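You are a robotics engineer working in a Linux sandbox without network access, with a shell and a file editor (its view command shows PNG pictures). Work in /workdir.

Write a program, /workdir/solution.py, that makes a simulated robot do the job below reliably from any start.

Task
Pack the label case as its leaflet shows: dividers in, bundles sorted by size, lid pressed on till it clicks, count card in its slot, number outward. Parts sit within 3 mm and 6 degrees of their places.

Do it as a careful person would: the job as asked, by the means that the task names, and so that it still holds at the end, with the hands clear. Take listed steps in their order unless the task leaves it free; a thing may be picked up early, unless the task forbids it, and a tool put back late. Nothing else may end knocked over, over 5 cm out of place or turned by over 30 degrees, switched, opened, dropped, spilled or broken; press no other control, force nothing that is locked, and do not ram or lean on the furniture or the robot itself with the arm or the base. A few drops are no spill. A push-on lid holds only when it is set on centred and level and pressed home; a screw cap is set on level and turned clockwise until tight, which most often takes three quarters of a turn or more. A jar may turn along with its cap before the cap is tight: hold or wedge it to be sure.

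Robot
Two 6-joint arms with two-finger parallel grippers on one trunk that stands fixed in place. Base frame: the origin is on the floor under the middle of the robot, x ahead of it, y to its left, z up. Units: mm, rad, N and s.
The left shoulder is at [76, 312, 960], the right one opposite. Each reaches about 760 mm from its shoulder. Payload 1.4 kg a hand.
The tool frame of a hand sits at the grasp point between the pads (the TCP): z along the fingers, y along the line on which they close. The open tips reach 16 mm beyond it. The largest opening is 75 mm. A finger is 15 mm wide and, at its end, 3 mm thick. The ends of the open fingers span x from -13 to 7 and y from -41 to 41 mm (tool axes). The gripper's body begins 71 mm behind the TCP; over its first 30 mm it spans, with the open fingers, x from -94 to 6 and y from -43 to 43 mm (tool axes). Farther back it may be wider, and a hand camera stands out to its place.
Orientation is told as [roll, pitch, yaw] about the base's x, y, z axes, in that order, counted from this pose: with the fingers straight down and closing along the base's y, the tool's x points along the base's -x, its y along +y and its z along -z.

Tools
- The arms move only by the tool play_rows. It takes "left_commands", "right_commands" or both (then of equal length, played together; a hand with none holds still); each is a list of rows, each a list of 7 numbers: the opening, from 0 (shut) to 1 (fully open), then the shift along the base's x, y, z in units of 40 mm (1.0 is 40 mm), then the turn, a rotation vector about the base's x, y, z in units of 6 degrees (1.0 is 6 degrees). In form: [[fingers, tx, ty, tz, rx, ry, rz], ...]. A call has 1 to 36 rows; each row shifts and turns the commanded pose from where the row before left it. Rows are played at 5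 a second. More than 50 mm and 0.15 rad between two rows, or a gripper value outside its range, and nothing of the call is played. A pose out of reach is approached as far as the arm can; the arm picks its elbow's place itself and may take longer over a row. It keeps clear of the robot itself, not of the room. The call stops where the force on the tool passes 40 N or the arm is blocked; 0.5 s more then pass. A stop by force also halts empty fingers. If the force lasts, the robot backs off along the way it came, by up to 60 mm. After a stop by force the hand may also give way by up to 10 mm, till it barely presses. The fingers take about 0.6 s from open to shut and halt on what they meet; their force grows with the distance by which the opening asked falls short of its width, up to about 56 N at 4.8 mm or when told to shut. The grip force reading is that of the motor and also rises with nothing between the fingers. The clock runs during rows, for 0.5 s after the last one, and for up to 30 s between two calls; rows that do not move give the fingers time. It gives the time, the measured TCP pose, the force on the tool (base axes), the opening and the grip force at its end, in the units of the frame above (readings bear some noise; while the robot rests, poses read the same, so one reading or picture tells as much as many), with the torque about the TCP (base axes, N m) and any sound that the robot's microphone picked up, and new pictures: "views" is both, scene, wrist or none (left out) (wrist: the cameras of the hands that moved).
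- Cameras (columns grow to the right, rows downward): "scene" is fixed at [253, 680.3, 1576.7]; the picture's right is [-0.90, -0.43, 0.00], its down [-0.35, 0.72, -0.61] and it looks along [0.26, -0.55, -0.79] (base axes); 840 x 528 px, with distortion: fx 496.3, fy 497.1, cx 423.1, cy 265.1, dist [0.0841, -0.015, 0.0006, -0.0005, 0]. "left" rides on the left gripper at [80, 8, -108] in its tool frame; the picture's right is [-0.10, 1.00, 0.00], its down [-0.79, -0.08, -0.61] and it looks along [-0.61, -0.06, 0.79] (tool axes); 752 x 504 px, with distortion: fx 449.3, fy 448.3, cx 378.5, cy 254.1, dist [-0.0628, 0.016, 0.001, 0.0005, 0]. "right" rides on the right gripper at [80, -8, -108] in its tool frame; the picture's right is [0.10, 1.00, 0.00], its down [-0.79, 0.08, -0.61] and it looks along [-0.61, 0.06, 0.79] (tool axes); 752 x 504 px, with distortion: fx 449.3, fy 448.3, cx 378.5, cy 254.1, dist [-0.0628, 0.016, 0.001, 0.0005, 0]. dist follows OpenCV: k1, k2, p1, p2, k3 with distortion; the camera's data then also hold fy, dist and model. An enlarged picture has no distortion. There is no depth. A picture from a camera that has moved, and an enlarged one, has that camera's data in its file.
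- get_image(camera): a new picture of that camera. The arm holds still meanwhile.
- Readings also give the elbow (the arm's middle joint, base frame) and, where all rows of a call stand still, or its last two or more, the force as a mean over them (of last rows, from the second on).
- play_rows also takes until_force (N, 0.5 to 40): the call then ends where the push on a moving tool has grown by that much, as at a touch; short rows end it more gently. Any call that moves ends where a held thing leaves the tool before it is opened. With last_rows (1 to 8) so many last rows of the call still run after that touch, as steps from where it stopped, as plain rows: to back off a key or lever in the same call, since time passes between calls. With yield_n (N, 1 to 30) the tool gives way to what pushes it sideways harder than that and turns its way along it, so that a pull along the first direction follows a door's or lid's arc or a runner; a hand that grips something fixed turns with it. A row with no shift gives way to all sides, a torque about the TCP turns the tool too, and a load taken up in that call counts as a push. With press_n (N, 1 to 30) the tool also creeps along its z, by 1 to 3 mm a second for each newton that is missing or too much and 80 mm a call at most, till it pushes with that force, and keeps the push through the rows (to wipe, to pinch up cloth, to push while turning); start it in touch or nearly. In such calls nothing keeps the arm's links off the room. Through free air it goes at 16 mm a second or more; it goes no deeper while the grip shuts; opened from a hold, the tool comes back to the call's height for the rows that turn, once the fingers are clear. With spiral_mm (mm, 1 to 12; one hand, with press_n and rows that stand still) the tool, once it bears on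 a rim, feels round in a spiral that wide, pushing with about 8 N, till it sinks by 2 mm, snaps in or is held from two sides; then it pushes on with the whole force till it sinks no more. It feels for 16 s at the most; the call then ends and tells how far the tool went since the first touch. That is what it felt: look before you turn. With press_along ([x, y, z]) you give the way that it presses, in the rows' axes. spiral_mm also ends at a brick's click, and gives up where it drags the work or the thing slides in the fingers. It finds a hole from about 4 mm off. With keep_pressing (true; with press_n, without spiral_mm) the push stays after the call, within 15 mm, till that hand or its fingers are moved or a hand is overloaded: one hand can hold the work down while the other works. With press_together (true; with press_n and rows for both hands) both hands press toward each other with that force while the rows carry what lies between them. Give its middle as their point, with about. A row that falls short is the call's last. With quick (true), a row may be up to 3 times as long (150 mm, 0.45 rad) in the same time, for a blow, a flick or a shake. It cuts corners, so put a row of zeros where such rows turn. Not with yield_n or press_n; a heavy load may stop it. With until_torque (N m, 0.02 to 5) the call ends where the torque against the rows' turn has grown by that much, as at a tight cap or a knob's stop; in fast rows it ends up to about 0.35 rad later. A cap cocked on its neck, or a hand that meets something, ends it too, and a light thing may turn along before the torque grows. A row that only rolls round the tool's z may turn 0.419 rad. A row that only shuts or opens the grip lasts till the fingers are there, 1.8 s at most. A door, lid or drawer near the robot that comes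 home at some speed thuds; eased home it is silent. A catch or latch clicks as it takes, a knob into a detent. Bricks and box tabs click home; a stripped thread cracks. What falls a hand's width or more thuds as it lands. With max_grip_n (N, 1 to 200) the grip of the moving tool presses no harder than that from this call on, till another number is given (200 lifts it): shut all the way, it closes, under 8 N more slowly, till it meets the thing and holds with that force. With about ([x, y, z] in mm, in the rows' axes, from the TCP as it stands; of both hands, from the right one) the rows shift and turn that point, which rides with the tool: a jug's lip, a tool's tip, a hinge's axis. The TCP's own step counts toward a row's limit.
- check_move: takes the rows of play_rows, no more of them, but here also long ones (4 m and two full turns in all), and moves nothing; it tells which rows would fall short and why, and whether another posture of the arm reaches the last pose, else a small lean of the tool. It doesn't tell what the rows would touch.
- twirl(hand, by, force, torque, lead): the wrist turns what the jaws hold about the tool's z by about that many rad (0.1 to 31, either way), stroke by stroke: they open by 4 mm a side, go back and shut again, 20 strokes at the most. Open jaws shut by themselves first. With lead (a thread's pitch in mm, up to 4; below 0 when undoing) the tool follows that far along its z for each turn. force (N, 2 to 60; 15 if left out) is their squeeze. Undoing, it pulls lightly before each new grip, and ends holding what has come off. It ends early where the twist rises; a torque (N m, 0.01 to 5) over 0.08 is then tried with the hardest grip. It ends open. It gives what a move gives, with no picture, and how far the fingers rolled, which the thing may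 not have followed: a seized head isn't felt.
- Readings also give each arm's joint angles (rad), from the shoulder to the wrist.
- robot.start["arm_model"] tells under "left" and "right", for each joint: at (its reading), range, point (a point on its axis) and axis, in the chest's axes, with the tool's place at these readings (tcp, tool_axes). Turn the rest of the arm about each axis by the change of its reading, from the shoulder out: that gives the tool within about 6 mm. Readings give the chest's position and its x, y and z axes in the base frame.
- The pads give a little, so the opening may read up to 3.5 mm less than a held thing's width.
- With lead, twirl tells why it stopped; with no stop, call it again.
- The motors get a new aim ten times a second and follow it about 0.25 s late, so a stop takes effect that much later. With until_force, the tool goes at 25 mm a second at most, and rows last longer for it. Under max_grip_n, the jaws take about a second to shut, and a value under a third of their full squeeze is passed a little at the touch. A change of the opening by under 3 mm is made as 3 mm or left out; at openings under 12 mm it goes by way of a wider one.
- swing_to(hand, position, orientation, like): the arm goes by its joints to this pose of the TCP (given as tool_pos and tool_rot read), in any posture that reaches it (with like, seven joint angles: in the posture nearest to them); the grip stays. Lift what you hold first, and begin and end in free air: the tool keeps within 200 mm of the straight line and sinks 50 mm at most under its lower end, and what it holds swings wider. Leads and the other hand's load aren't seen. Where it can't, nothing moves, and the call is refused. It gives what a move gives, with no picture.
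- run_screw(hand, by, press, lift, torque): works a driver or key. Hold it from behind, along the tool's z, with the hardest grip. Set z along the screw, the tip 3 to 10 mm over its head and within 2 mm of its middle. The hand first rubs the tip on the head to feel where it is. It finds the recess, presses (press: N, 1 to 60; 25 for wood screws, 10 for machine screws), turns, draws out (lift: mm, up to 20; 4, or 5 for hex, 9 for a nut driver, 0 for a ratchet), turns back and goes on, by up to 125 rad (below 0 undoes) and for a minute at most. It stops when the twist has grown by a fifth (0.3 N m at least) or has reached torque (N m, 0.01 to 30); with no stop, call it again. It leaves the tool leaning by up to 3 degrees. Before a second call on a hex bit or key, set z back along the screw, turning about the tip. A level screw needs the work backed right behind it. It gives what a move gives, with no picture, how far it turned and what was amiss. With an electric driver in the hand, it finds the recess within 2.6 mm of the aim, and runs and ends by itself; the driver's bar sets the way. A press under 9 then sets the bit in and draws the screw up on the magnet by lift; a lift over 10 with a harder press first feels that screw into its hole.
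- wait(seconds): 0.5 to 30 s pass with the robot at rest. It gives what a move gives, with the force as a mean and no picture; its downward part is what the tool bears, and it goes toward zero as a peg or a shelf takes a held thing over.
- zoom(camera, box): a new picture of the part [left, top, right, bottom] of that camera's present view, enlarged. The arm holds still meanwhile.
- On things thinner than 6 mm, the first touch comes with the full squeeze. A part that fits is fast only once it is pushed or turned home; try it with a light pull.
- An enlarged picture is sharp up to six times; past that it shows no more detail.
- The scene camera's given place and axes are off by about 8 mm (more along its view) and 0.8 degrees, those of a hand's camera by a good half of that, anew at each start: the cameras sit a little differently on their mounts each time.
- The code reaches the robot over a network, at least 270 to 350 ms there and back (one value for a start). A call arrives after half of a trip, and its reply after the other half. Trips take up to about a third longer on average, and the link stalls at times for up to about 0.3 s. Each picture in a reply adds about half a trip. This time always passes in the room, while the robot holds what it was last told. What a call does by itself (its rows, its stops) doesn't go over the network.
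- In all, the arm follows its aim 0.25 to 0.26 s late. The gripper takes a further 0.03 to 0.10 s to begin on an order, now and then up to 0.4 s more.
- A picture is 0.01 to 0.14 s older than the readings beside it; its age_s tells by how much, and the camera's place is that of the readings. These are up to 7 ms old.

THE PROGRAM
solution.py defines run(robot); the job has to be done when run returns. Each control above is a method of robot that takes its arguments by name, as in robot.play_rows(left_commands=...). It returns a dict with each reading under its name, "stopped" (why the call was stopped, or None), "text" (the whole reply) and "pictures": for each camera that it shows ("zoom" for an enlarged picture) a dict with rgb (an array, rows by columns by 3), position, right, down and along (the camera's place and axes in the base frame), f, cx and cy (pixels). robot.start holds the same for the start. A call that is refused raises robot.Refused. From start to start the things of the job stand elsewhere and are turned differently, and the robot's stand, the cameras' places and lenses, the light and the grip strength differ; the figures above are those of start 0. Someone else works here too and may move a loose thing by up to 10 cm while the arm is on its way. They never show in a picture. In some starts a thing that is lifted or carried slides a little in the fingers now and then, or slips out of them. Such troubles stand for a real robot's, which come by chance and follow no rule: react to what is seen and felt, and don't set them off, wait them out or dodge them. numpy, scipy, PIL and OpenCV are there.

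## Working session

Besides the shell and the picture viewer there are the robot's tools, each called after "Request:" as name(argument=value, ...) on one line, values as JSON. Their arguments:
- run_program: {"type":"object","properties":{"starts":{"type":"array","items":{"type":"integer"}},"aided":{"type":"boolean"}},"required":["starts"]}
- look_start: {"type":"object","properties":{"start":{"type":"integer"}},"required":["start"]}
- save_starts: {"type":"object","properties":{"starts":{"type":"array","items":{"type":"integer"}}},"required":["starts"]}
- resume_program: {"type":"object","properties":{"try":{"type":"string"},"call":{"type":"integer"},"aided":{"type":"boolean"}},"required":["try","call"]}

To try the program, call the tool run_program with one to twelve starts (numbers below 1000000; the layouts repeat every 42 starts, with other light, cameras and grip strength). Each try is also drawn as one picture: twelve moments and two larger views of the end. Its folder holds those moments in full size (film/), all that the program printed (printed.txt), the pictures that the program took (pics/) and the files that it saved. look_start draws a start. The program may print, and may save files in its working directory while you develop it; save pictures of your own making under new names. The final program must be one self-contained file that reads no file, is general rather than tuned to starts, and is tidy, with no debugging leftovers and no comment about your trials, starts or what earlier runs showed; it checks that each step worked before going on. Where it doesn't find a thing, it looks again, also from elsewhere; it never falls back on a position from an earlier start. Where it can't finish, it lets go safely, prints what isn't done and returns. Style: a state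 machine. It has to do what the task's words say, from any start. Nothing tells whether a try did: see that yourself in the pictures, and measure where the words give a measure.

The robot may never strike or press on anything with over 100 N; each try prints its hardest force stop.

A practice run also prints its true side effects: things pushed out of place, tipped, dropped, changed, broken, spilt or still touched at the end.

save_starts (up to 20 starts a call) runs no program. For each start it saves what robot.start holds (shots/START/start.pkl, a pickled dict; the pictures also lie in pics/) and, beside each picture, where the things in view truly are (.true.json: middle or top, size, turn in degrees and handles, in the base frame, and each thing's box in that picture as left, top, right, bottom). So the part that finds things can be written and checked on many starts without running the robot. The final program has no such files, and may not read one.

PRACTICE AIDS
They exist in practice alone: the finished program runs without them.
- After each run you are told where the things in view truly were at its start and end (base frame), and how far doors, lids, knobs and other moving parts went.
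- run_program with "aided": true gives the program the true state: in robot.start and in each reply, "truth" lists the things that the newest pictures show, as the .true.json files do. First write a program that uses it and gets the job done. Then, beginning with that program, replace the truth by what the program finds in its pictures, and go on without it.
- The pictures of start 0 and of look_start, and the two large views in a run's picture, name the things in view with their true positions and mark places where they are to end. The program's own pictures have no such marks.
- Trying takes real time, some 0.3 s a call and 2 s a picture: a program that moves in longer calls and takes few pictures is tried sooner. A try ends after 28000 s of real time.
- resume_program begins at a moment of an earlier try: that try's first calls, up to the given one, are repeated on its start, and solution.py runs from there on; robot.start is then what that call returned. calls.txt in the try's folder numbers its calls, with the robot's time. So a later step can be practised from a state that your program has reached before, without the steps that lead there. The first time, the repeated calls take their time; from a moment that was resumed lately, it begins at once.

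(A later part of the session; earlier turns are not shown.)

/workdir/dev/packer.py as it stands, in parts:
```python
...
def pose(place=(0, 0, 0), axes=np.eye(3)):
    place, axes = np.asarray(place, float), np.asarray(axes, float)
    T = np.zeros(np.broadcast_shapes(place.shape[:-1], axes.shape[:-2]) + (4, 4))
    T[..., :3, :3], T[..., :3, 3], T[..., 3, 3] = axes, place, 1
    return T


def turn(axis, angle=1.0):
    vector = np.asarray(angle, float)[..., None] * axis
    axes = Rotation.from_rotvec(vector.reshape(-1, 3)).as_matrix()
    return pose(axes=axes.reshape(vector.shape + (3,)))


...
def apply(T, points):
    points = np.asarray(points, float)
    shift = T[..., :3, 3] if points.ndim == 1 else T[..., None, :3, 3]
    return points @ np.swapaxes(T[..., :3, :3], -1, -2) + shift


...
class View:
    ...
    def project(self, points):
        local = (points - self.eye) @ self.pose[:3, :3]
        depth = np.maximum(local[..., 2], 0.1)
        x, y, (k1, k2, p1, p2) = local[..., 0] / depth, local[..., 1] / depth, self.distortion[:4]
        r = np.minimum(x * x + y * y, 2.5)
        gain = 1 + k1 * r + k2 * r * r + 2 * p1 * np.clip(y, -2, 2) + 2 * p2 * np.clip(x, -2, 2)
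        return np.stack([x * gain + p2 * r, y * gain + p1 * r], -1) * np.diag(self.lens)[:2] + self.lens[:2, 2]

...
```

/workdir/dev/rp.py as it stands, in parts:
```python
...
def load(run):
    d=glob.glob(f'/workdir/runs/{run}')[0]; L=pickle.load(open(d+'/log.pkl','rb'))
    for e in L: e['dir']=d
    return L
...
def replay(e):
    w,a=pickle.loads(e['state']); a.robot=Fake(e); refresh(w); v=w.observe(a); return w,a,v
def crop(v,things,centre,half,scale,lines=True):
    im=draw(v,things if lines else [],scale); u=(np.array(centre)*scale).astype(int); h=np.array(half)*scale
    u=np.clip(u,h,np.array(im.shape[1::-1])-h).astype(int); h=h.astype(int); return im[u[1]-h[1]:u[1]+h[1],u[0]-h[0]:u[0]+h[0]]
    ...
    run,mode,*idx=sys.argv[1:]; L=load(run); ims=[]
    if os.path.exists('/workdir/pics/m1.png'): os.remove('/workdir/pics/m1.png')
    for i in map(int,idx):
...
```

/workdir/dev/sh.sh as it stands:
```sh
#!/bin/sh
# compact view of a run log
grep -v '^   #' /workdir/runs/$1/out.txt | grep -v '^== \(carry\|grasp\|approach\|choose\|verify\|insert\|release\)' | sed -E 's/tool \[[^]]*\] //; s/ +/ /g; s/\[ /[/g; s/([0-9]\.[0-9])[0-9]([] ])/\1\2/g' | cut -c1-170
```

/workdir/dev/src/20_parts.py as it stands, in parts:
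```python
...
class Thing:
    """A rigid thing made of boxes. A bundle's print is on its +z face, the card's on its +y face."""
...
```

```bash
cd /workdir; sed -E 's/ +/ /g; s/\[ /[/g' runs/015_start1/out.txt | cut -c1-260 | sed -n '/PLAN step 11/,$p'; grep -c . runs/015_start1/calls.txt; grep -n press runs/015_start1/calls.txt | cut -c1-400
```

```text
PLAN step 11 lid at [-127. -0. 13.] left w 56 gap 7.0 final True cost 0.71 grip [0. -15. 0.] skew 0 target [0. -0. 19.] [0. 0. 0.]
== approach #412 real 994 cpu 44
 #413 t582.0 r n21 g75 d [-224.46 -459.95 121.5 ] w 75.0 0.1 F [-3.9, 3.0, -0.3] 
 #414 t586.9 l n20 g70 d [104.54 -472.96 -136.83] w 70.0 0.0 F [-2.0, 0.8, 0.2] 
 L139 #415 tool [-127.7 0.99 85.61] lag 2.3 case [1.35 2.01] -0.18 b0.95/66 c0.79/268
 again lid True 0.74/240 at [-126.22 0.99 13.1 ] [0. 1. -0.] moved [1. 1.25 0.45] [0.6 1. 0.2] ERR [1.4 1. 1.1]
== grasp #415 real 1004 cpu 44
 #416 t588.8 l n2 g70 d [1.54 0.1 -8.42] w 70.0 0.0 F [-1.9, 2.6, -0.3] 
 #417 t590.5 l n4 g70 d [-0.09 -0.27 -22.42] w 70.0 0.0 F [0.3, 0.1, 0.7] {'until_force': 15} 
 #418 t591.6 l n1 g70 d [-0.05 0.22 -0.4 ] w 70.0 0.1 F [0.1, -1.1, 0.3] {'until_force': 15} 
 #419 t593.5 l n2 g0 d [0. 0. 0.] w 55.2 52.0 F [-1.1, 0.2, 0.4] {'max_grip_n': 200} 
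 #420 t595.2 l n4 g0 d [-0.04 0.15 18.31] w 55.2 52.1 F [0.6, 0.4, -3.1] 
== carry #420 real 1011 cpu 44
 #421 t598.5 l n12 g0 d [126.69 2.77 21.61] w 55.2 52.5 F [3.6, -1.6, -0.4] 
 L140 #422 tool [-1.91 2.09 93.16] lag 0.5 case [0.91 1.7 ] -0.26 b1.00/58 c0.67/208 h0.50/260 off [-0.67 0.58 32.98] [0.1 -1.12 0.34] slide [0.9 -0.02 0.72] -1.1 ERR [0.8 -0.7 -0.6]
== insert #422 real 1017 cpu 44
 #423 t600.4 l n2 g0 d [1.36 -0.5 -5.41] w 55.2 51.7 F [-4.6, 2.4, -1.2] 
 L141 #424 tool [-0.71 1.3 88.91] lag 0.5 case [0.78 0.98] -0.52 b1.00/55 c0.80/208 h0.40/200 off [-0.25 0.71 28.7 ] [0.41 0.15 0.14] slide [0.9 -0.02 0.72] -1.1 ERR [0.1 0.7 1.1]
 #425 t602.8 l n4 g0 d [0.98 -0.73 -15.21] w 55.2 52.7 F [-2.2, 1.4, -0.9] 
 L142 #426 tool [-0.04 2.14 72.43] lag 0.7 case [0.78 0.98] -0.52 b1.00/44 c0.27/231 c0.31/145 c0.29/145 c0.29/145 h0.43/208 off [1.11 1.66 12.11] [-0.04 -0.61 0.21] slide [0.5 0.27 0.94] -1.6 ERR [2.5 0.6 -1.5]
 #427 t605.1 l n1 g0 d [-1.5 -0.74 1.68] w 55.2 51.9 F [-4.1, 1.7, -1.5] 
 L143 #428 tool [0.24 1.5 72.38] lag -0.7 case [0.78 0.98] -0.52 b1.00/43 c0.22/229 c0.30/145 c0.10/157 c0.30/145 h0.42/196 off [1.28 1.18 12.14] [0.31 -0.64 0.23] slide [0.32 0.27 0.89] -2.0 ERR [1.7 0.2 -1.5]
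 #429 t607.2 l n1 g0 d [-0.07 -0.18 0.18] w 55.2 52.2 F [-3.5, 1.1, -0.6] 
 L144 #430 tool [-0.66 0.8 72.53] lag -0.6 case [0.78 0.98] -0.52 b1.00/43 c0.23/231 c0.33/148 c0.10/153 c0.07/150 h0.47/219 off [0.33 0.26 12.16] [-0.18 -0.53 -0.21] slide [0.09 0.28 1.06] -2.3 ERR [2.7 0.2 -1.4]
 #431 t609.5 l n1 g0 d [-0.04 -0.17 0.32] w 55.2 52.3 F [-7.0, 3.6, -0.6] 
 L145 #432 tool [0.29 0.52 73.13] lag -0.1 case [0.78 0.98] -0.52 b1.00/43 c0.24/225 c0.18/163 c0.15/167 c0.18/167 h0.40/203 off [0.54 0.07 13.02] [0.25 0.26 -0.1 ] slide [0.5 0.24 0.68] -1.9 ERR [1.9 0. -1.6]
 #433 t611.5 l n1 g0 d [0.17 0.06 -3. ] w 55.2 52.5 F [4.5, -2.3, 0.2] 
 #434 t612.6 l n1 g0 d [0.02 -0.03 -2.99] w 55.2 51.8 F [4.7, -2.7, 4.7] 
 #435 t613.7 l n1 g0 d [0.02 -0.03 -3.01] w 55.2 51.8 F [4.1, -1.7, 6.6] 
 L146 #436 tool [0.22 0.84 69. ] lag 4.4 case [0.78 0.98] -0.52 b1.00/43 c0.24/234 c0.21/154 c0.22/154 c0.23/154 h0.36/196 off [0.68 0.21 8.9 ] [-0. -0.04 -0.03] slide [0.5 0.24 0.68] -1.9 ERR [2.1 0.2 -1.7]
== retry #436 real 1046 cpu 48
 #437 t616.5 l n4 g0 d [0.15 0.4 19.38] w 55.2 52.2 F [-2.9, 0.9, -1.0] 
== carry #437 real 1049 cpu 48
 #438 t618.2 l n4 g0 d [-1. -0.08 7.89] w 55.2 51.9 F [3.0, -2.6, -1.2] 
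 L147 #439 tool [-3.17 0.55 91.53] lag -0.9 case [0.73 -0.09] -0.47 b1.00/55 c0.63/221 h0.39/199 off [-3.14 1.2 31.42] [0.29 0.62 -0.12] slide [0.5 0.24 0.68] -1.9 ERR [0.2 -0.9 0.8]
== insert #439 real 1053 cpu 48
 #440 t620.1 l n2 g0 d [1.85 -1.57 -5.24] w 55.2 51.9 F [5.3, -2.5, -2.1] 
 L148 #441 tool [0.49 -1.54 84.38] lag -1.6 case [0.73 -0.09] -0.47 b1.00/53 c0.49/220 c0.30/132 c0.03/233 c0.04/210 h0.32/199 off [0.61 -1. 24.27] [0.13 0.5 -0.12] slide [0.5 0.24 0.68] -1.9 ERR [0.9 -1.1 -0.3]
 #442 t622.3 l n1 g0 d [-1.07 0.61 1.11] w 55.2 52.5 F [4.1, -2.0, -1.1] 
 L149 #443 tool [-0.96 -0.78 85.3 ] lag -1.3 case [0.73 -0.09] -0.47 b1.00/52 c0.35/226 c0.26/138 c0.03/211 c0.03/236 h0.31/217 off [-0.79 -0.22 25.19] [0.16 0.43 -0.13] slide [0.5 0.24 0.68] -1.9 ERR [0.5 -1.3 -0.4]
 #444 t624.9 l n4 g0 d [-1.07 -0.08 -13.5 ] w 55.2 51.4 F [4.0, -0.5, -0.9] 
 L150 #445 tool [-2.38 -1.11 72.78] lag -0.4 case [0.73 -0.09] -0.47 b1.00/43 c0.25/238 c0.36/158 c0.34/157 c0.21/155 h0.31/197 off [-2.12 -0.59 12.67] [0.11 0.29 -0.19] slide [0.5 0.24 0.68] -1.9 ERR [1.2 -1.7 0.1]
 #446 t626.9 l n1 g0 d [0.02 0.18 -0.04] w 55.2 51.9 F [2.9, -1.2, -0.7] 
 L151 #447 tool [-2.8 -0.69 72.61] lag -0.3 case [0.73 -0.09] -0.47 b1.00/43 c0.27/243 c0.36/163 c0.07/153 c0.13/155 h0.37/200 off [-2.6 -0.13 12.5 ] [0.16 0.39 -0.17] slide [0.5 0.24 0.68] -1.9 ERR [0.7 -1.2 -0.1]
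 #448 t629.3 l n1 g0 d [0.36 0.05 0.23] w 55.2 51.3 F [5.6, -4.3, -2.0] 
 L152 #449 tool [-2.02 -0.57 72.97] lag 0.2 case [0.73 -0.09] -0.47 b1.00/43 c0.24/235 c0.18/155 c0.18/159 c0.36/155 h0.40/220 off [-1.64 -0.11 12.86] [0.04 0.14 -0.17] slide [0.5 0.24 0.68] -1.9 ERR [0.7 -1.2 -0.7]
 #450 t631.4 l n1 g0 d [0.28 -0.02 -2.99] w 55.2 51.9 F [5.5, -2.3, 3.7] 
 #451 t632.5 l n1 g0 d [0.02 -0.03 -2.98] w 55.2 51.7 F [-3.2, 2.4, 1.0] 
 #452 t633.5 l n1 g0 d [0.01 -0.03 -2.98] w 55.2 51.8 F [3.9, -2.9, 6.6] 
 L153 #453 tool [-1.02 -0.21 69.13] lag 4.1 case [0.73 -0.09] -0.47 b1.00/41 c0.26/241 c0.35/158 c0.21/156 c0.15/165 h0.27/195 off [-0.37 0.21 9.03] [-0.03 -0.24 -0.12] slide [0.5 0.24 0.68] -1.9 ERR [2. -0.9 -1.6]
== retry #453 real 1081 cpu 51
 #454 t636.3 l n4 g0 d [-0.1 0.39 19.16] w 55.2 52.6 F [-6.7, 2.6, -1.3] 
== carry #454 real 1085 cpu 51
 #455 t638.1 l n4 g0 d [0.66 -0.09 8. ] w 55.2 51.6 F [-2.4, 1.1, -0.1] 
 L154 #456 tool [-0.43 -0.92 92.91] lag 0.9 case [0.73 -0.09] -0.47 b1.00/62 c0.45/205 c0.04/188 c0.04/119 c0.07/161 h0.43/228 off [0.2 -0.8 33.02] [-0.05 -0.54 -0.16] slide [0.54 0.01 0.46] -2.1 ERR [1.5 -0.9 -0.6]
== insert #456 real 1090 cpu 52
 #457 t640.3 l n2 g0 d [0.63 0.29 -5.08] w 55.2 51.8 F [-3.2, 2.1, -0.9] 
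 L155 #458 tool [-0.9 -1.41 88.72] lag 0.5 case [0.9 -0.16] -0.47 b1.00/55 c0.64/214 h0.40/198 off [-0.61 -1.11 28.82] [0.09 -0.29 -0.14] slide [0.54 0.01 0.46] -2.1 ERR [-0.1 -1.3 0.2]
 #459 t642.6 l n4 g0 d [2.99 0.04 -15.3 ] w 55.2 52.2 F [-0.3, 0.1, 0.0] 
 L156 #460 tool [1.74 -0.98 72.18] lag 0.6 case [0.9 -0.16] -0.47 b1.00/45 c0.20/224 c0.28/141 c0.04/153 c0.05/217 h0.38/193 off [2.01 -0.66 12.28] [0.12 -0.26 -0.12] slide [0.54 0.01 0.46] -2.1 ERR [1.5 0.2 -0.3]
 #461 t645.2 l n1 g0 d [-0.88 0.22 1.33] w 55.2 52.1 F [5.7, -2.8, -1.2] 
 L157 #462 tool [1.07 -1.28 72.05] lag -0.8 case [0.9 -0.16] -0.47 b1.00/42 c0.22/223 c0.30/145 c0.29/144 c0.28/144 h0.41/205 off [1.33 -0.98 11.8 ] [-0.03 0.26 0.06] slide [0.39 0.02 0.85] -1.9 ERR [1.8 -0.1 -0.8]
 #463 t647.5 l n1 g0 d [-0.25 0.09 0.37] w 55.2 52.0 F [0.0, -0.3, -0.3] 
 L158 #464 tool [1.34 -0.35 71.97] lag -0.7 case [0.9 -0.16] -0.47 b1.00/44 c0.23/226 c0.25/146 c0.29/144 c0.29/144 h0.39/205 off [1.56 -0.01 11.72] [0.02 0.3 0.09] slide [0.39 0.02 0.85] -1.9 ERR [2.1 -0.2 -0.9]
 #465 t649.8 l n1 g0 d [0.23 -0.08 -2.99] w 55.2 52.1 F [3.5, -1.5, -0.9] 
 #466 t650.8 l n1 g0 d [0.02 -0.03 -2.97] w 55.2 52.0 F [0.3, 0.8, 1.0] 
 #467 t651.8 l n1 g0 d [0.02 -0.03 -2.98] w 55.2 52.0 F [3.5, -1.4, -0.2] 
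 #468 t652.9 l n1 g0 d [0.01 -0.02 -2.35] w 55.2 51.8 F [3.7, -2.1, 2.1] 
 #469 t654.0 l n1 g0 d [0.01 -0.01 -1.55] w 55.2 52.2 F [-3.3, 2.4, 1.0] 
 #470 t655.0 l n1 g0 d [0.01 -0.01 -1.45] w 55.2 51.6 F [2.8, -1.0, 2.3] 
 #471 t656.0 l n1 g0 d [0.01 -0.01 -1.15] w 55.2 51.7 F [3.5, -1.6, 5.9] 
 L159 #472 tool [1.69 0. 61.89] lag 3.7 case [0.9 -0.16] -0.47 b0.85/40 c0.31/247 c0.29/144 c0.40/146 c0.14/145 h0.61/194 off [2.14 0.43 1.48] [-0.8 0.27 -0.48] slide [0.44 0.06 1.01] -1.6 ERR [1.6 -0.7 -1.1]
== press #472 real 1123 cpu 55
 #473 t660.8 l n15 g0 d [0. 0. 0.] w 55.2 51.9 F [-4.4, 1.5, 26.3] {'press_n': 26, 'press_along': [0, 0, -1]} EXTRA {'heard': 'snap'}
 L160 #474 tool [-0.03 1.42 55.64] lag -2.6 case [0.9 -0.16] -0.47 b0.46/52 c0.30/266 c0.23/150 c0.23/163 c0.32/152 h0.37/193 off [0.39 1.91 -4.76] [-0.72 0.31 -0.43] slide [0.44 0.06 1.01] -1.6 ERR [0.9 0.8 -5.4]
== release #474 real 1132 cpu 56
 #475 t664.2 l n2 g61 d [0. 0. 0.] w 61.2 0.0 F [1.1, 0.6, 0.3] 
 #476 t665.7 l n3 g61 d [-1.17 1.55 17.16] w 61.3 0.2 F [3.4, -2.5, 0.7] 
 #477 t666.9 l n2 g61 d [-0.19 0.26 35.02] w 61.2 0.0 F [-4.3, 2.4, -0.6] 
== verify #477 real 1139 cpu 56
 L161 #478 tool [1.55 -0.45 88.69] lag 1.3 case [0.9 -0.16] -0.47 b1.00/86 c0.14/197 c0.04/132 c0.03/250 c0.04/215
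 again lid True 0.66/260 at [2.94 -0.07 19.41] [-1. -2. -1.] moved [2.04 0.09 0.01] [-0.9 -1.7 -0.2] ERR [2.5 -1.1 -1.6]
== choose #478 real 1141 cpu 56
PLAN step 12 card at [-87. 245. 20.] left w 2.0 gap 7.0 final True cost 1.36 grip [0. -24. 180.] skew 0 target [-51. -116. 23.] [0. 0. 90.]
== approach #478 real 1141 cpu 56
 #479 t673.2 l n21 g16 d [-85.4 248.26 -16.13] w 15.7 0.1 F [1.4, -0.3, -1.1] 
 L162 #480 tool [-86.04 249.84 72.57] lag -0.4 case [0.71 0.33] -0.43 b0.92/292 c0.54/95
 again card True 0.66/67 at [-87.7 245.45 20. ] [0. 0. 90.] moved [-0.51 0. 0. ] [0. 0.1 0.3] ERR [-0.1 0.4 0. ]
== grasp #480 real 1148 cpu 56
 #481 t675.0 l n2 g16 d [-0.82 -0.22 -7.36] w 15.7 0.1 F [0.6, -0.9, 1.1] 
 #482 t676.8 l n4 g16 d [-0.24 -0.06 -22.29] w 15.7 0.0 F [0.1, 0.5, 1.0] {'until_force': 15} 
 #483 t678.2 l n2 g0 d [0. 0. 0.] w 1.0 52.3 F [-1.1, -0.2, 1.2] {'max_grip_n': 200} 
 #484 t679.6 l n3 g0 d [-0.16 -0.67 17.68] w 1.0 52.2 F [0.1, 0.7, -1.8] 
== carry #484 real 1156 cpu 56
 #485 t683.9 l n17 g0 d [35.31 -362.69 21.16] w 1.0 51.8 F [-0.4, 0.0, -0.1] 
 L163 #486 tool [-51.65 -113.57 83.36] lag 2.8 case [0.71 0.33] -0.43 b1.00/97 c0.37/109 h0.76/55 off [-0.48 -1.33 36.92] [-0.08 -0.27 -0.63] slide [0. 0.11 -0. ] -0.0 ERR [1.2 1.9 0.2]
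== insert #486 real 1166 cpu 57
 #487 t686.4 l n5 g0 d [0.67 0.29 -19.07] w 1.0 52.1 F [5.0, -4.1, 0.2] 
 L164 #488 tool [-53.57 -111.76 58.99] lag -1.8 case [1.46 1.01] -0.42 b1.00/89 c0.65/174 h0.75/55 off [-3.25 -0.06 12.54] [0.24 0.11 -0.13] slide [-0.01 0.15 -0. ] -0.0 ERR [0.2 0.8 0.8]
 #489 t688.1 l n1 g0 d [1.44 0.89 0.68] w 1.0 52.3 F [-3.9, 2.5, 0.7] 
 L165 #490 tool [-51.01 -112.49 62.44] lag 0.2 case [1.28 1. ] -0.30 b1.00/91 c0.59/127 h0.78/55 off [-0.66 -0.78 16. ] [-0.05 -0.2 -0.18] slide [0. 0.09 -0. ] -0.0 ERR [-0.2 1. 0.3]
 #491 t689.9 l n1 g0 d [0.22 0.16 -0.74] w 1.0 52.3 F [-6.0, 4.0, -0.3] 
 L166 #492 tool [-51.01 -110.92 60.62] lag -0.5 case [1.31 0.88] -0.35 b1.00/91 c0.61/133 h0.56/55 off [-0.63 0.93 14.17] [0.11 -0.06 0.02] slide [0. 0.11 -0. ] -0.0 ERR [0.8 1.6 0.5]
 #493 t691.6 l n1 g0 d [0.23 -0.29 0.4 ] w 1.0 51.7 F [-6.1, 4.0, 0.1] 
 L167 #494 tool [-49.88 -111.78 61.64] lag 0.2 case [1.34 0.97] -0.26 b1.00/90 c0.68/164 h0.91/55 off [0.34 -0. 15.21] [-0.02 -0.2 -0.15] slide [0. 0.1 -0. ] -0.0 ERR [-0.1 0.7 0.5]
 #495 t693.3 l n1 g0 d [-0.03 -0.01 -2.99] w 1.0 51.6 F [-0.1, 0.4, -0.2] 
 #496 t694.5 l n1 g0 d [0.01 -0.03 -2.98] w 1.0 51.8 F [-5.3, 3.9, 2.0] 
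 #497 t695.5 l n1 g0 d [0.01 -0.03 -2.98] w 1.0 52.1 F [-1.0, -0.8, 1.2] 
 #498 t696.6 l n1 g0 d [0.01 -0.03 -2.98] w 1.0 51.9 F [0.0, 0.4, 0.2] 
 #499 t697.7 l n1 g0 d [0. -0.03 -2.98] w 1.0 51.4 F [2.2, -2.7, 3.7] 
 L168 #500 tool [-50.1 -109.91 47.44] lag 0.8 case [1.47 1.05] -0.37 b1.00/85 c0.52/231 h0.33/40 off [0.1 1.78 0.99] [0.18 0.1 0.26] slide [0. 0.1 -0. ] -0.0 ERR [0.6 1.7 0.3]
== release #500 real 1198 cpu 57
 #501 t700.2 l n2 g13 d [0. 0. 0.] w 13.0 0.0 F [0.7, -0.2, -1.2] 
 #502 t701.6 l n3 g13 d [-0.29 1.56 16.38] w 13.0 0.0 F [5.3, -3.7, -0.9] 
 #503 t702.9 l n2 g13 d [-1.71 0.43 34.41] w 13.0 0.0 F [0.1, 0.2, -0.1] 
== verify #503 real 1204 cpu 58
 L169 #504 tool [-52.54 -108.74 95.41] lag -0.9 case [1.44 0.79] -0.38 b1.00/99 c0.51/126
 again card True 0.81/72 at [-50.11 -115.38 23.51] [-0. 0. 90.] moved [0.01 -0. 0.21] [-0.2 -0.2 0.3] ERR [0.5 -0.4 -0.5]
== choose #504 real 1206 cpu 58
== finish #504 real 1206 cpu 58
 #505 t709.1 l n24 g75 d [-181.5 582.75 120.74] w 75.0 0.0 F [2.2, 1.5, 1.5] 
The case is packed.
505
```

View /workdir/runs/015_start1/film.png

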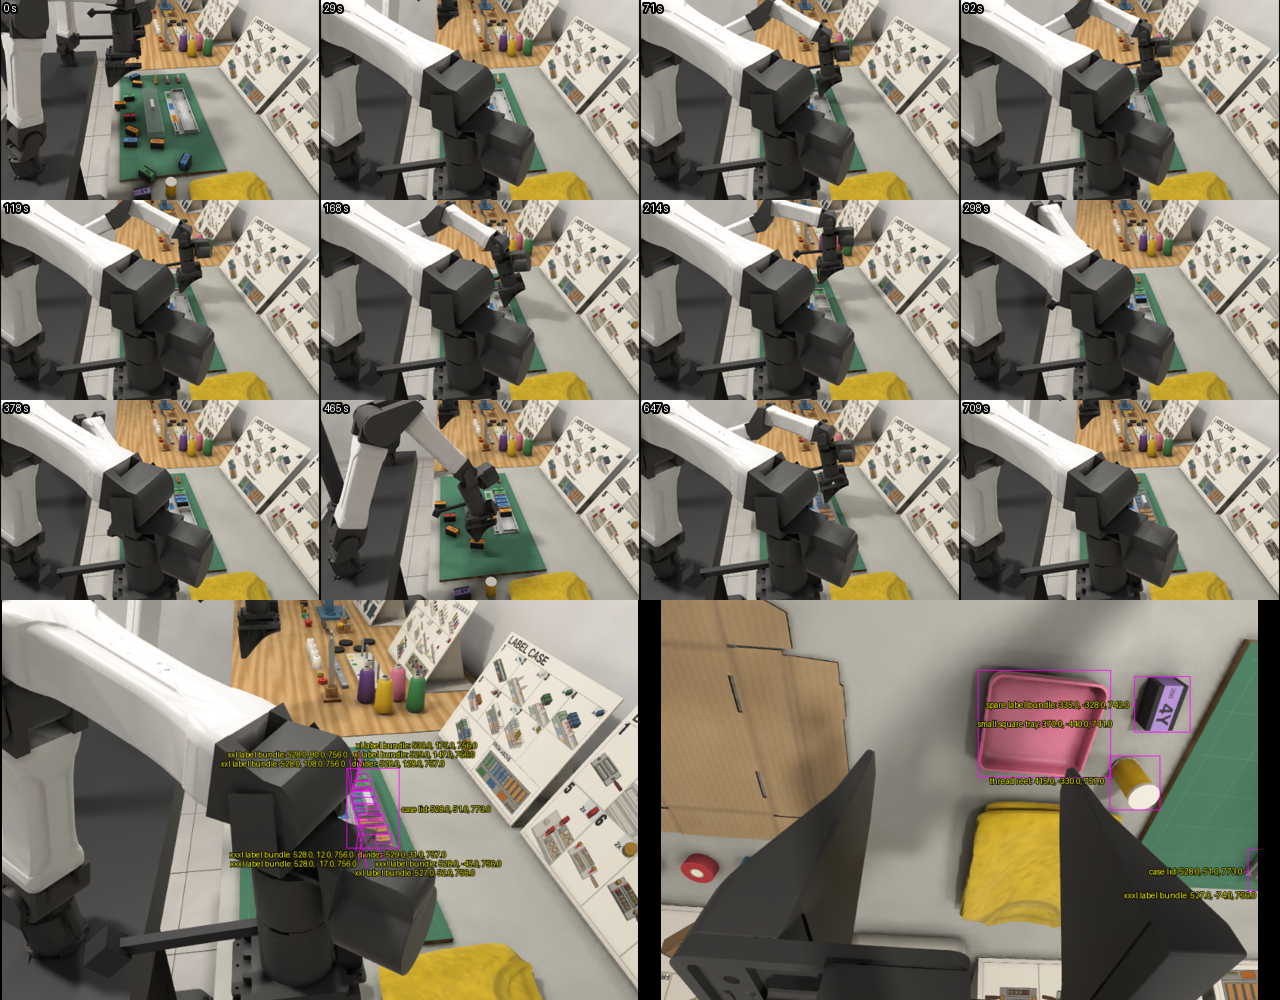

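```bash
cd /workdir && for r in 4 6 14; do echo "--- $r"; sh dev/sh.sh 015_start$r | grep -v 'new xl\|new xx\|new red\|new purple' | head -$([ $r = 4 ] && echo 26 || echo 38) | cut -c1-150; done
```

```text
--- 4
== locate #0 real 0 cpu 0
== survey #0 real 0 cpu 1
 L0 #3 lag 1.2 case [0.5 -0.4] -0.0 s0.83/532 s0.83/307 b0.98/134 c0.73/174
 new lid [-126.5 -0.6 11.6] [-0. -1. 0.] False ERR [1.1 -0.6 -0.4]
 L1 #5 lag -1.4 case [1.4 3.6 ] 0.1 b0.74/131 c0.58/72
 L2 #7 lag -0.5 case [-0.8 2.7] 0.0 b0.78/227 c0.54/76
 L3 #9 lag 0.7 case [-1.4 0.1] 0.4 b0.84/250 c0.81/156
 L4 #12 lag 0.8 case [0.3 -0.4] 0.0 s0.79/465 b0.79/272 c0.82/194
 new card [-87.5 244.9 19.9] [-0. 0. 90.] False ERR [0.1 -0.1 -0. ]
 new divider [-32.5 245.1 12.9] [0. -0. 90.] False ERR [0.1 0.2 -0. ]
 L5 #14 lag -0.7 case [0.2 -0.9] -0.0 b0.68/294 c0.75/118
 again divider False 0.47/32 at [-32.5 245.1 12.9] [0. -0. 90.] moved [0. 0. 0.] [0. 0. 0.] ERR [0.1 0.2 -0. ]
 L6 #16 lag 0.1 case [-2.0 -0.2] 0.0 b0.91/230 c0.81/151
== search #16 real 64 cpu 12
 L7 #18 lag -0.4 case [0.3 -0.5] 0.1 b0.89/259 c0.82/202
 new divider [-32.3 245.0 12.9] [0. -0. 90.] False ERR [0.2 0. -0. ]
 L8 #20 lag -0.2 case [0.1 -0.7] 0.0 b0.73/286 c0.73/122
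 again divider False 0.53/32 at [-32.3 245.0 12.9] [0. -0. 90.] moved [0. 0. 0.] [0. 0. 0.] ERR [0.2 0. -0. ]
 new divider [-136.4 119.1 9.8] [84. 3. 90.] False ERR [-103.8 -125.8 -3.1]
 L9 #22 lag 0.1 case [-1.7 -0.2] 0.1 b0.92/234 c0.82/155
 L10 #25 lag 1.1 case [0.9 -0.4] -0.0 b0.99/128 c0.73/169
 L11 #27 lag -0.7 case [1.0 3.4] 0.1 b0.77/133 c0.56/73
 L12 #29 lag -0.3 case [-0.7 2.4] 0.0 b0.76/216 c0.52/81
 L13 #31 lag 0.6 case [-0.7 -0.0] 0.2 b0.96/223 c0.78/153
 again divider False 0.43/56 at [-136.4 119.1 9.8] [84. 3. 90.] moved [0. 0. 0.] [0. 0. 0.] ERR [-103.8 -125.8 -3.1]
== search #31 real 125 cpu 23
--- 6
== locate #0 real 0 cpu 0
== survey #0 real 0 cpu 1
 L0 #3 lag 0.8 case [0.9 -0.3] -0.0 s0.64/517 s0.82/285 b1.00/100 c0.73/185
 new lid [-125.8 -0.4 11.6] [-0. -1. -0.] False ERR [1.8 -0.4 -0.3]
 L1 #5 lag -1.2 case [0.3 1.9] 0.5 b0.70/135 c0.51/80
 L2 #7 lag -1.9 case [-0.6 1.2] -0.1 b0.71/248 c0.68/120
 L3 #9 lag 1.7 case [-0.5 -0.0] 0.1 b0.86/304 c0.81/146
 L4 #12 lag 1.9 case [0.3 -0.6] 0.1 s0.80/442 b0.88/266 c0.73/172
 new card [-87.4 244.8 19.9] [-0. 0. 90.] True ERR [0.1 -0.1 -0. ]
 new divider [-32.4 244.9 13.0] [0. -0. 90.] False ERR [0.1 -0.1 0. ]
 L5 #14 lag -1.3 case [0.3 -1.0] -0.0 b0.69/281 c0.76/135
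 L6 #16 lag -0.2 case [-0.2 0.0] 0.0 b0.57/176 c0.73/142
PLAN step 0 divider at [-32. 245. 13.] left w 3.0 gap 7.0 final True cost 0.9 grip [0. -15. 180.] skew 0 target [-0. 77. 16.] [0. 0. 180.]
 L7 #18 lag 0.9 case [-0.4 -1.3] -0.0 b0.80/324 c0.76/79
 again divider True 0.64/55 at [-32.7 244.9 11. ] [-0. 1. 90.] moved [-0.2 0. -2.0] [-1.2 -0.4 -0.3] ERR [-0.1 -0.1 -2. ]
 L8 #25 lag 0.6 case [1.2 -0.0] 0.2 b0.98/82 c0.85/212 h0.20/35 off [-4.8 -0.9 31.8] [0.0 0.3 -0.3] slide [0. 0. 0.] 0.0 ERR [2.7 -0.2 -2.9]
 L9 #27 lag 1.1 case [1.4 0.1] 0.2 b1.00/74 c0.89/223 h0.11/35 off [-0.6 -2.2 18.6] [-0.1 0.1 -0.3] slide [0. 0. 0.] 0.0 ERR [2.2 -0.3 -3.1]
 L10 #29 lag -1.4 case [1.4 0.0] 0.2 b0.99/75 c0.90/239 h0.23/35 off [-2.5 -0.2 13.9] [0.2 0.2 -0.0] slide [0. 0. 0.] 0.0 ERR [2.3 -0.4 -2.7]
 L11 #31 lag 0.2 case [1.4 0.1 ] 0.2 b1.00/74 c0.93/210 h0.11/35 off [-0.5 -0.8 17.1] [0.1 -0.1 -0.0] slide [0. 0. 0.] 0.0 ERR [2.2 0.1 -3.6]
 L12 #33 lag 0.3 case [1.4 0.1] 0.2 b0.99/75 c0.90/242 h0.09/35 off [-2.2 0.0 16.8] [0.2 0.0 -0.0] slide [0. 0. 0.] 0.0 ERR [2.5 -0. -2.9]
 L13 #35 lag 1.5 case [1.4 0.1] 0.2 b1.00/75 c0.93/217 h0.11/35 off [0.3 -0.6 19.4] [0.0 -0.4 -0.0] slide [0. 0. 0.] 0.0 ERR [2. 0.3 -3.2]
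 L14 #42 lag 0.7 case [1.5 0.1] 0.1 b1.00/65 c0.97/256 h0.11/18 off [0.3 0.0 0. ] [0.0 0.1 0.0] slide [0. 0. 0.] 0.0 ERR [2.2 0. -2.7]
 L15 #46 lag 0.1 case [1.1 -0.0] 0.2 b0.96/96 c0.93/176
 again divider True 0.76/34 at [0.8 77.6 15.4] [5. -0. -0.] moved [-0. 0.9 -0.8] [4.6 -0.2 -0.3] ERR [0.4 0.6 -1.6]
== search #46 real 137 cpu 11
 L16 #48 lag -0.8 case [0.2 0.0] 0.1 b0.95/254 c0.81/123
 L17 #50 lag 0.7 case [-0.8 0.0] 0.0 b0.89/259 c0.69/74
 L18 #52 lag -0.3 case [-0.1 0.1] 0.1 b0.79/201 c0.77/166
 L19 #55 lag 1.4 case [0.4 0.4] 0.1 b0.91/172 c0.59/187
 L20 #57 lag -2.4 case [0.7 1.0] 0.2 b0.77/190 c0.56/124
 L21 #59 lag -0.7 case [-0.7 3.6] 0.0 b0.62/225 c0.61/102
 L22 #61 lag -0.2 case [-0.5 1.1] -0.0 b0.86/228 c0.78/193
 new divider [-318.4 73.0 10.9 ] [51. 2. 179.] False ERR [-318.8 -4. -6.1]
PLAN step 1 divider at [-318. 73. 11.] left w 46.0 gap 7.0 final False cost 6.1 grip [0. 0. 90.] skew 0 target [-33. 245. 13.] [0. 0. -90.]
 L23 #64 lag 1.2 case [-0.5 1.1] -0.0 b0.67/84 c0.47/19
 again divider False 0.00/62 at [-318.4 73.0 10.9 ] [51. 2. 179.] moved [0. 0. 0.] [0. 0. 0.] ERR [-318.8 -4. -6.1]
== search #64 real 212 cpu 21
 L24 #66 lag 0.4 case [-0.5 1.1] -0.0 b0.93/199 c0.67/24
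--- 14
== locate #0 real 0 cpu 0
== survey #0 real 0 cpu 1
 L0 #3 lag -0.1 case [0.4 -0.4] -0.0 s0.67/539 s0.85/321 b0.97/156 c0.73/166
 new lid [-126.7 -0.9 12.0] [0. -0. 0.] False ERR [0.9 -0.9 0. ]
 L1 #5 lag -0.8 case [0.7 0.5] 0.0 b0.82/135 c0.66/70
 L2 #7 lag 0.4 case [0.3 1.3] 0.1 b0.77/179 c0.62/86
 L3 #9 lag 0.5 case [-0.2 -0.1] 0.0 b0.71/219 c0.76/124
 L4 #12 lag -0.9 case [0.2 -0.9] 0.0 s0.76/467 b0.84/283 c0.73/179
 new card [-87.6 244.6 20. ] [0. -0. 90.] False ERR [-0.1 -0.3 -0. ]
 new divider [-32.5 244.9 12.9] [0. -0. 90.] False ERR [0. -0.1 -0. ]
 L5 #14 lag -0.7 case [0.0 -1. ] -0.0 b0.79/321 c0.73/123
 L6 #16 lag 0.1 case [-0.2 0.1] 0.2 b0.64/244 c0.73/99
PLAN step 0 divider at [-32. 245. 13.] left w 3.0 gap 7.0 final True cost 0.7 grip [0. 0. 0.] skew 0 target [-0. 77. 16.] [0. 0. -0.]
 L7 #18 lag 1.3 case [-0.2 0.1] 0.2 b0.88/305 c0.00/0
 again divider True 0.84/43 at [-32.6 244.7 12.9] [0. 0. 90.] moved [-0.2 0. -0.1] [-0. 0. 0.1] ERR [-0.1 -0.2 -0.1]
 L8 #24 lag 0.7 case [0.3 -0.1 ] 0.0 b0.98/121 c1.00/234 h0.20/30 off [-1.1 1.3 33.4] [0.0 -0.0 0.4] slide [0. 0. 0.] 0.0 ERR [0.7 0. -1.2]
 L9 #26 lag 0.3 case [0.6 -0.0] 0.1 b1.00/87 c0.97/243 h0.13/30 off [0.1 0.5 17.2] [0. 0.0 0.3] slide [0. 0. 0.] 0.0 ERR [1.2 0.3 -1.4]
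 L10 #32 lag 0.0 case [0.8 0.0] 0.1 b1.00/63 c0.87/237 h0.27/15 off [-0.4 -0.1 1.2] [0.0 0.2 -0.0] slide [0. 0. 0.] 0.0 ERR [1.9 0.7 -0.4]
 L11 #36 lag -1.2 case [0.3 -0.2] 0.1 b0.96/142 c0.95/234
 again divider True 0.83/29 at [0.1 75.3 14.5] [-4. -1. 1.] moved [0. -1.2 -1.7] [-3.6 -1.2 0.8] ERR [1.8 -1.6 -2.5]
== search #36 real 120 cpu 14
 L12 #38 lag 0.1 case [0.2 -0.0] 0.0 b0.94/247 c0.81/128
 L13 #40 lag 0.7 case [-1.0 0.1] -0.0 b0.87/268 c0.67/64
 L14 #43 lag 1.2 case [0.1 0.0] 0.2 b0.82/257 c0.75/160
 L15 #45 lag 0.2 case [0.5 0.8] 0.0 b0.96/168 c0.80/215
 L16 #47 lag 0.3 case [0.9 3.0] 0.0 b0.83/180 c0.80/92
 L17 #49 lag 0.6 case [0.9 3.0] 0.0 b0.64/216 c0.20/45
 new divider [-108.7 -125.9 10.0] [96. 3. 2.] False ERR [-107.2 -202.9 -6.9]
PLAN step 1 divider at [-109. -126. 10.] left w 3.0 gap 7.0 final True cost inf grip [0. -54. 0.] skew 0 target [0. -20. 16.] [0. 0. -0.]
== search #49 real 175 cpu 25
 L18 #52 lag 0.4 case [0.3 -1. ] -0.0 b0.92/216 c0.80/227
PLAN step 1 divider at [-109. -126. 10.] left w 3.0 gap 7.0 final True cost inf grip [0. -54. 0.] skew 0 target [0. -20. 16.] [0. 0. -0.]
== search #52 real 190 cpu 27
 L19 #54 lag 0.0 case [0.3 -0.6] 0.0 b0.94/252 c0.80/209
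PLAN step 1 divider at [-109. -126. 10.] left w 3.0 gap 7.0 final True cost inf grip [0. -54. 0.] skew 0 target [0. -20. 16.] [0. 0. -0.]
== search #54 real 200 cpu 30
 L20 #56 lag -0.6 case [0.2 -0.1] 0.1 b0.95/250 c0.81/126
PLAN step 1 divider at [-109. -126. 10.] left w 3.0 gap 7.0 final True cost inf grip [0. -54. 0.] skew 0 target [0. -20. 16.] [0. 0. 0.]
```

```bash
cd /workdir && cat > dev/t7.py <<'E'
from rp import *
ims=[]
for run,i in [('015_start4',4),('015_start6',4),('015_start14',4),('015_start4',5)]:
    w,a,v=replay(load(run)[i]); th=[w.board]+[Thing('divider',pose((*m,13))@turn(Z,np.pi/2)) for m in HOLDERS[1:]]
    ims.append(crop(v,th,v.project(np.array([-20,245,13])),(80,60),2,False))
for run,i in [('015_start6',7),('015_start6',8),('015_start6',13),('015_start6',15),('015_start14',7),('015_start14',8),('015_start14',9),('015_start14',11)]:
    w,a,v=replay(load(run)[i]); ims.append(crop(v,[],v.project(apply(a.tool,[0,0,35])),(80,105),2,False))
os.remove('/workdir/pics/m1.png'); cv2.imwrite('/workdir/pics/m1.png',np.vstack([np.hstack(ims[k:k+4]) for k in(0,4,8)]))
E
python3 dev/t7.py
```

```text
(no output)
```

View /workdir/pics/m1.png

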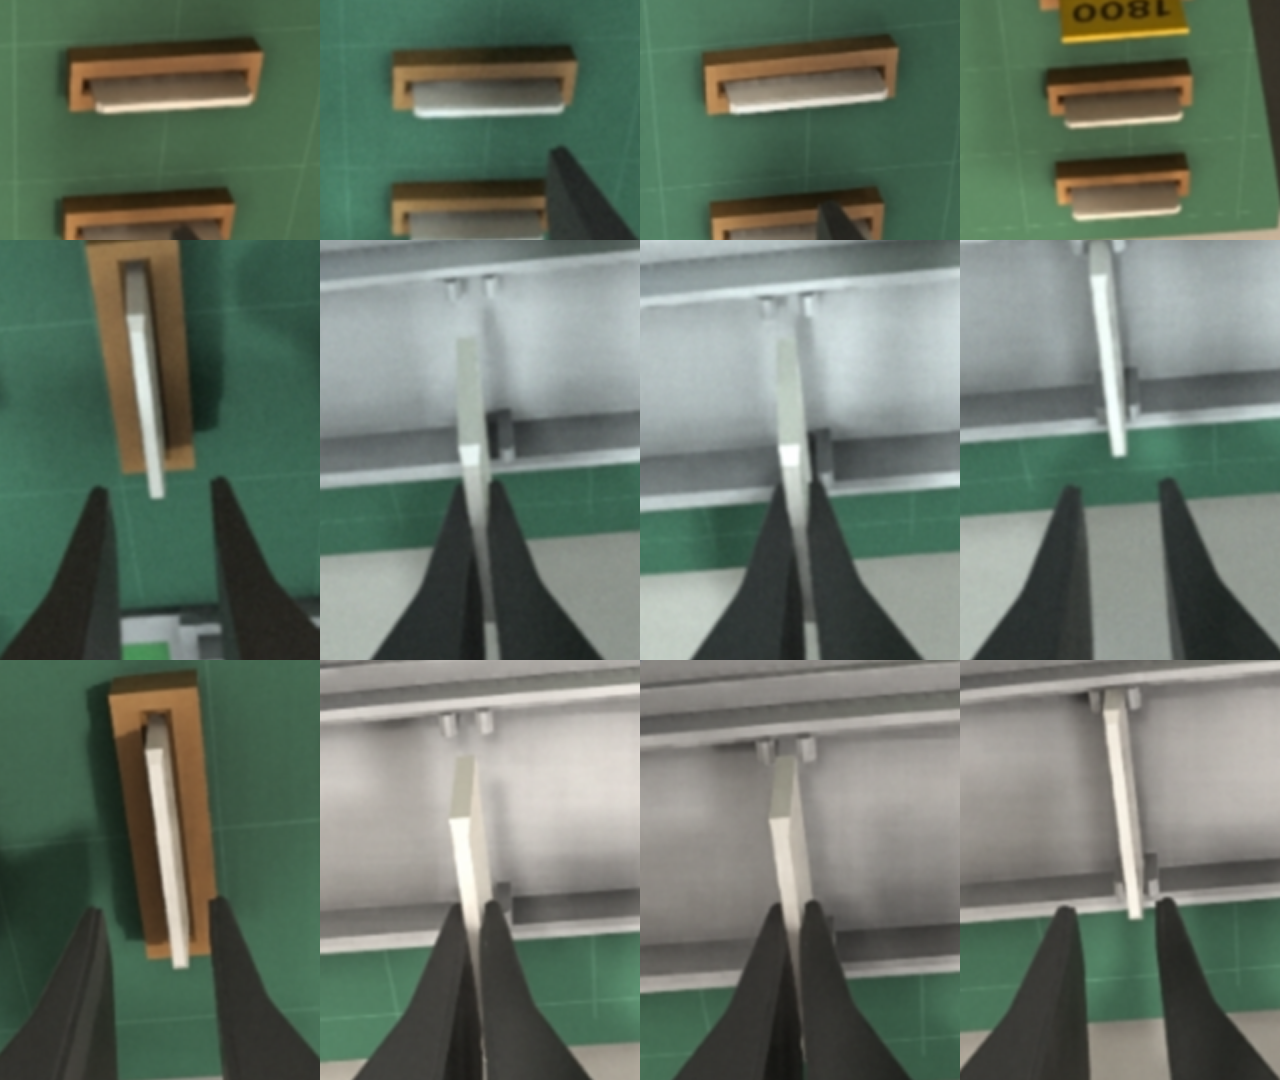

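```bash
cd /workdir && python3 dev/rp.py 015_start1 r 139 140 145 161 163 169
```

```text
(no output)
```

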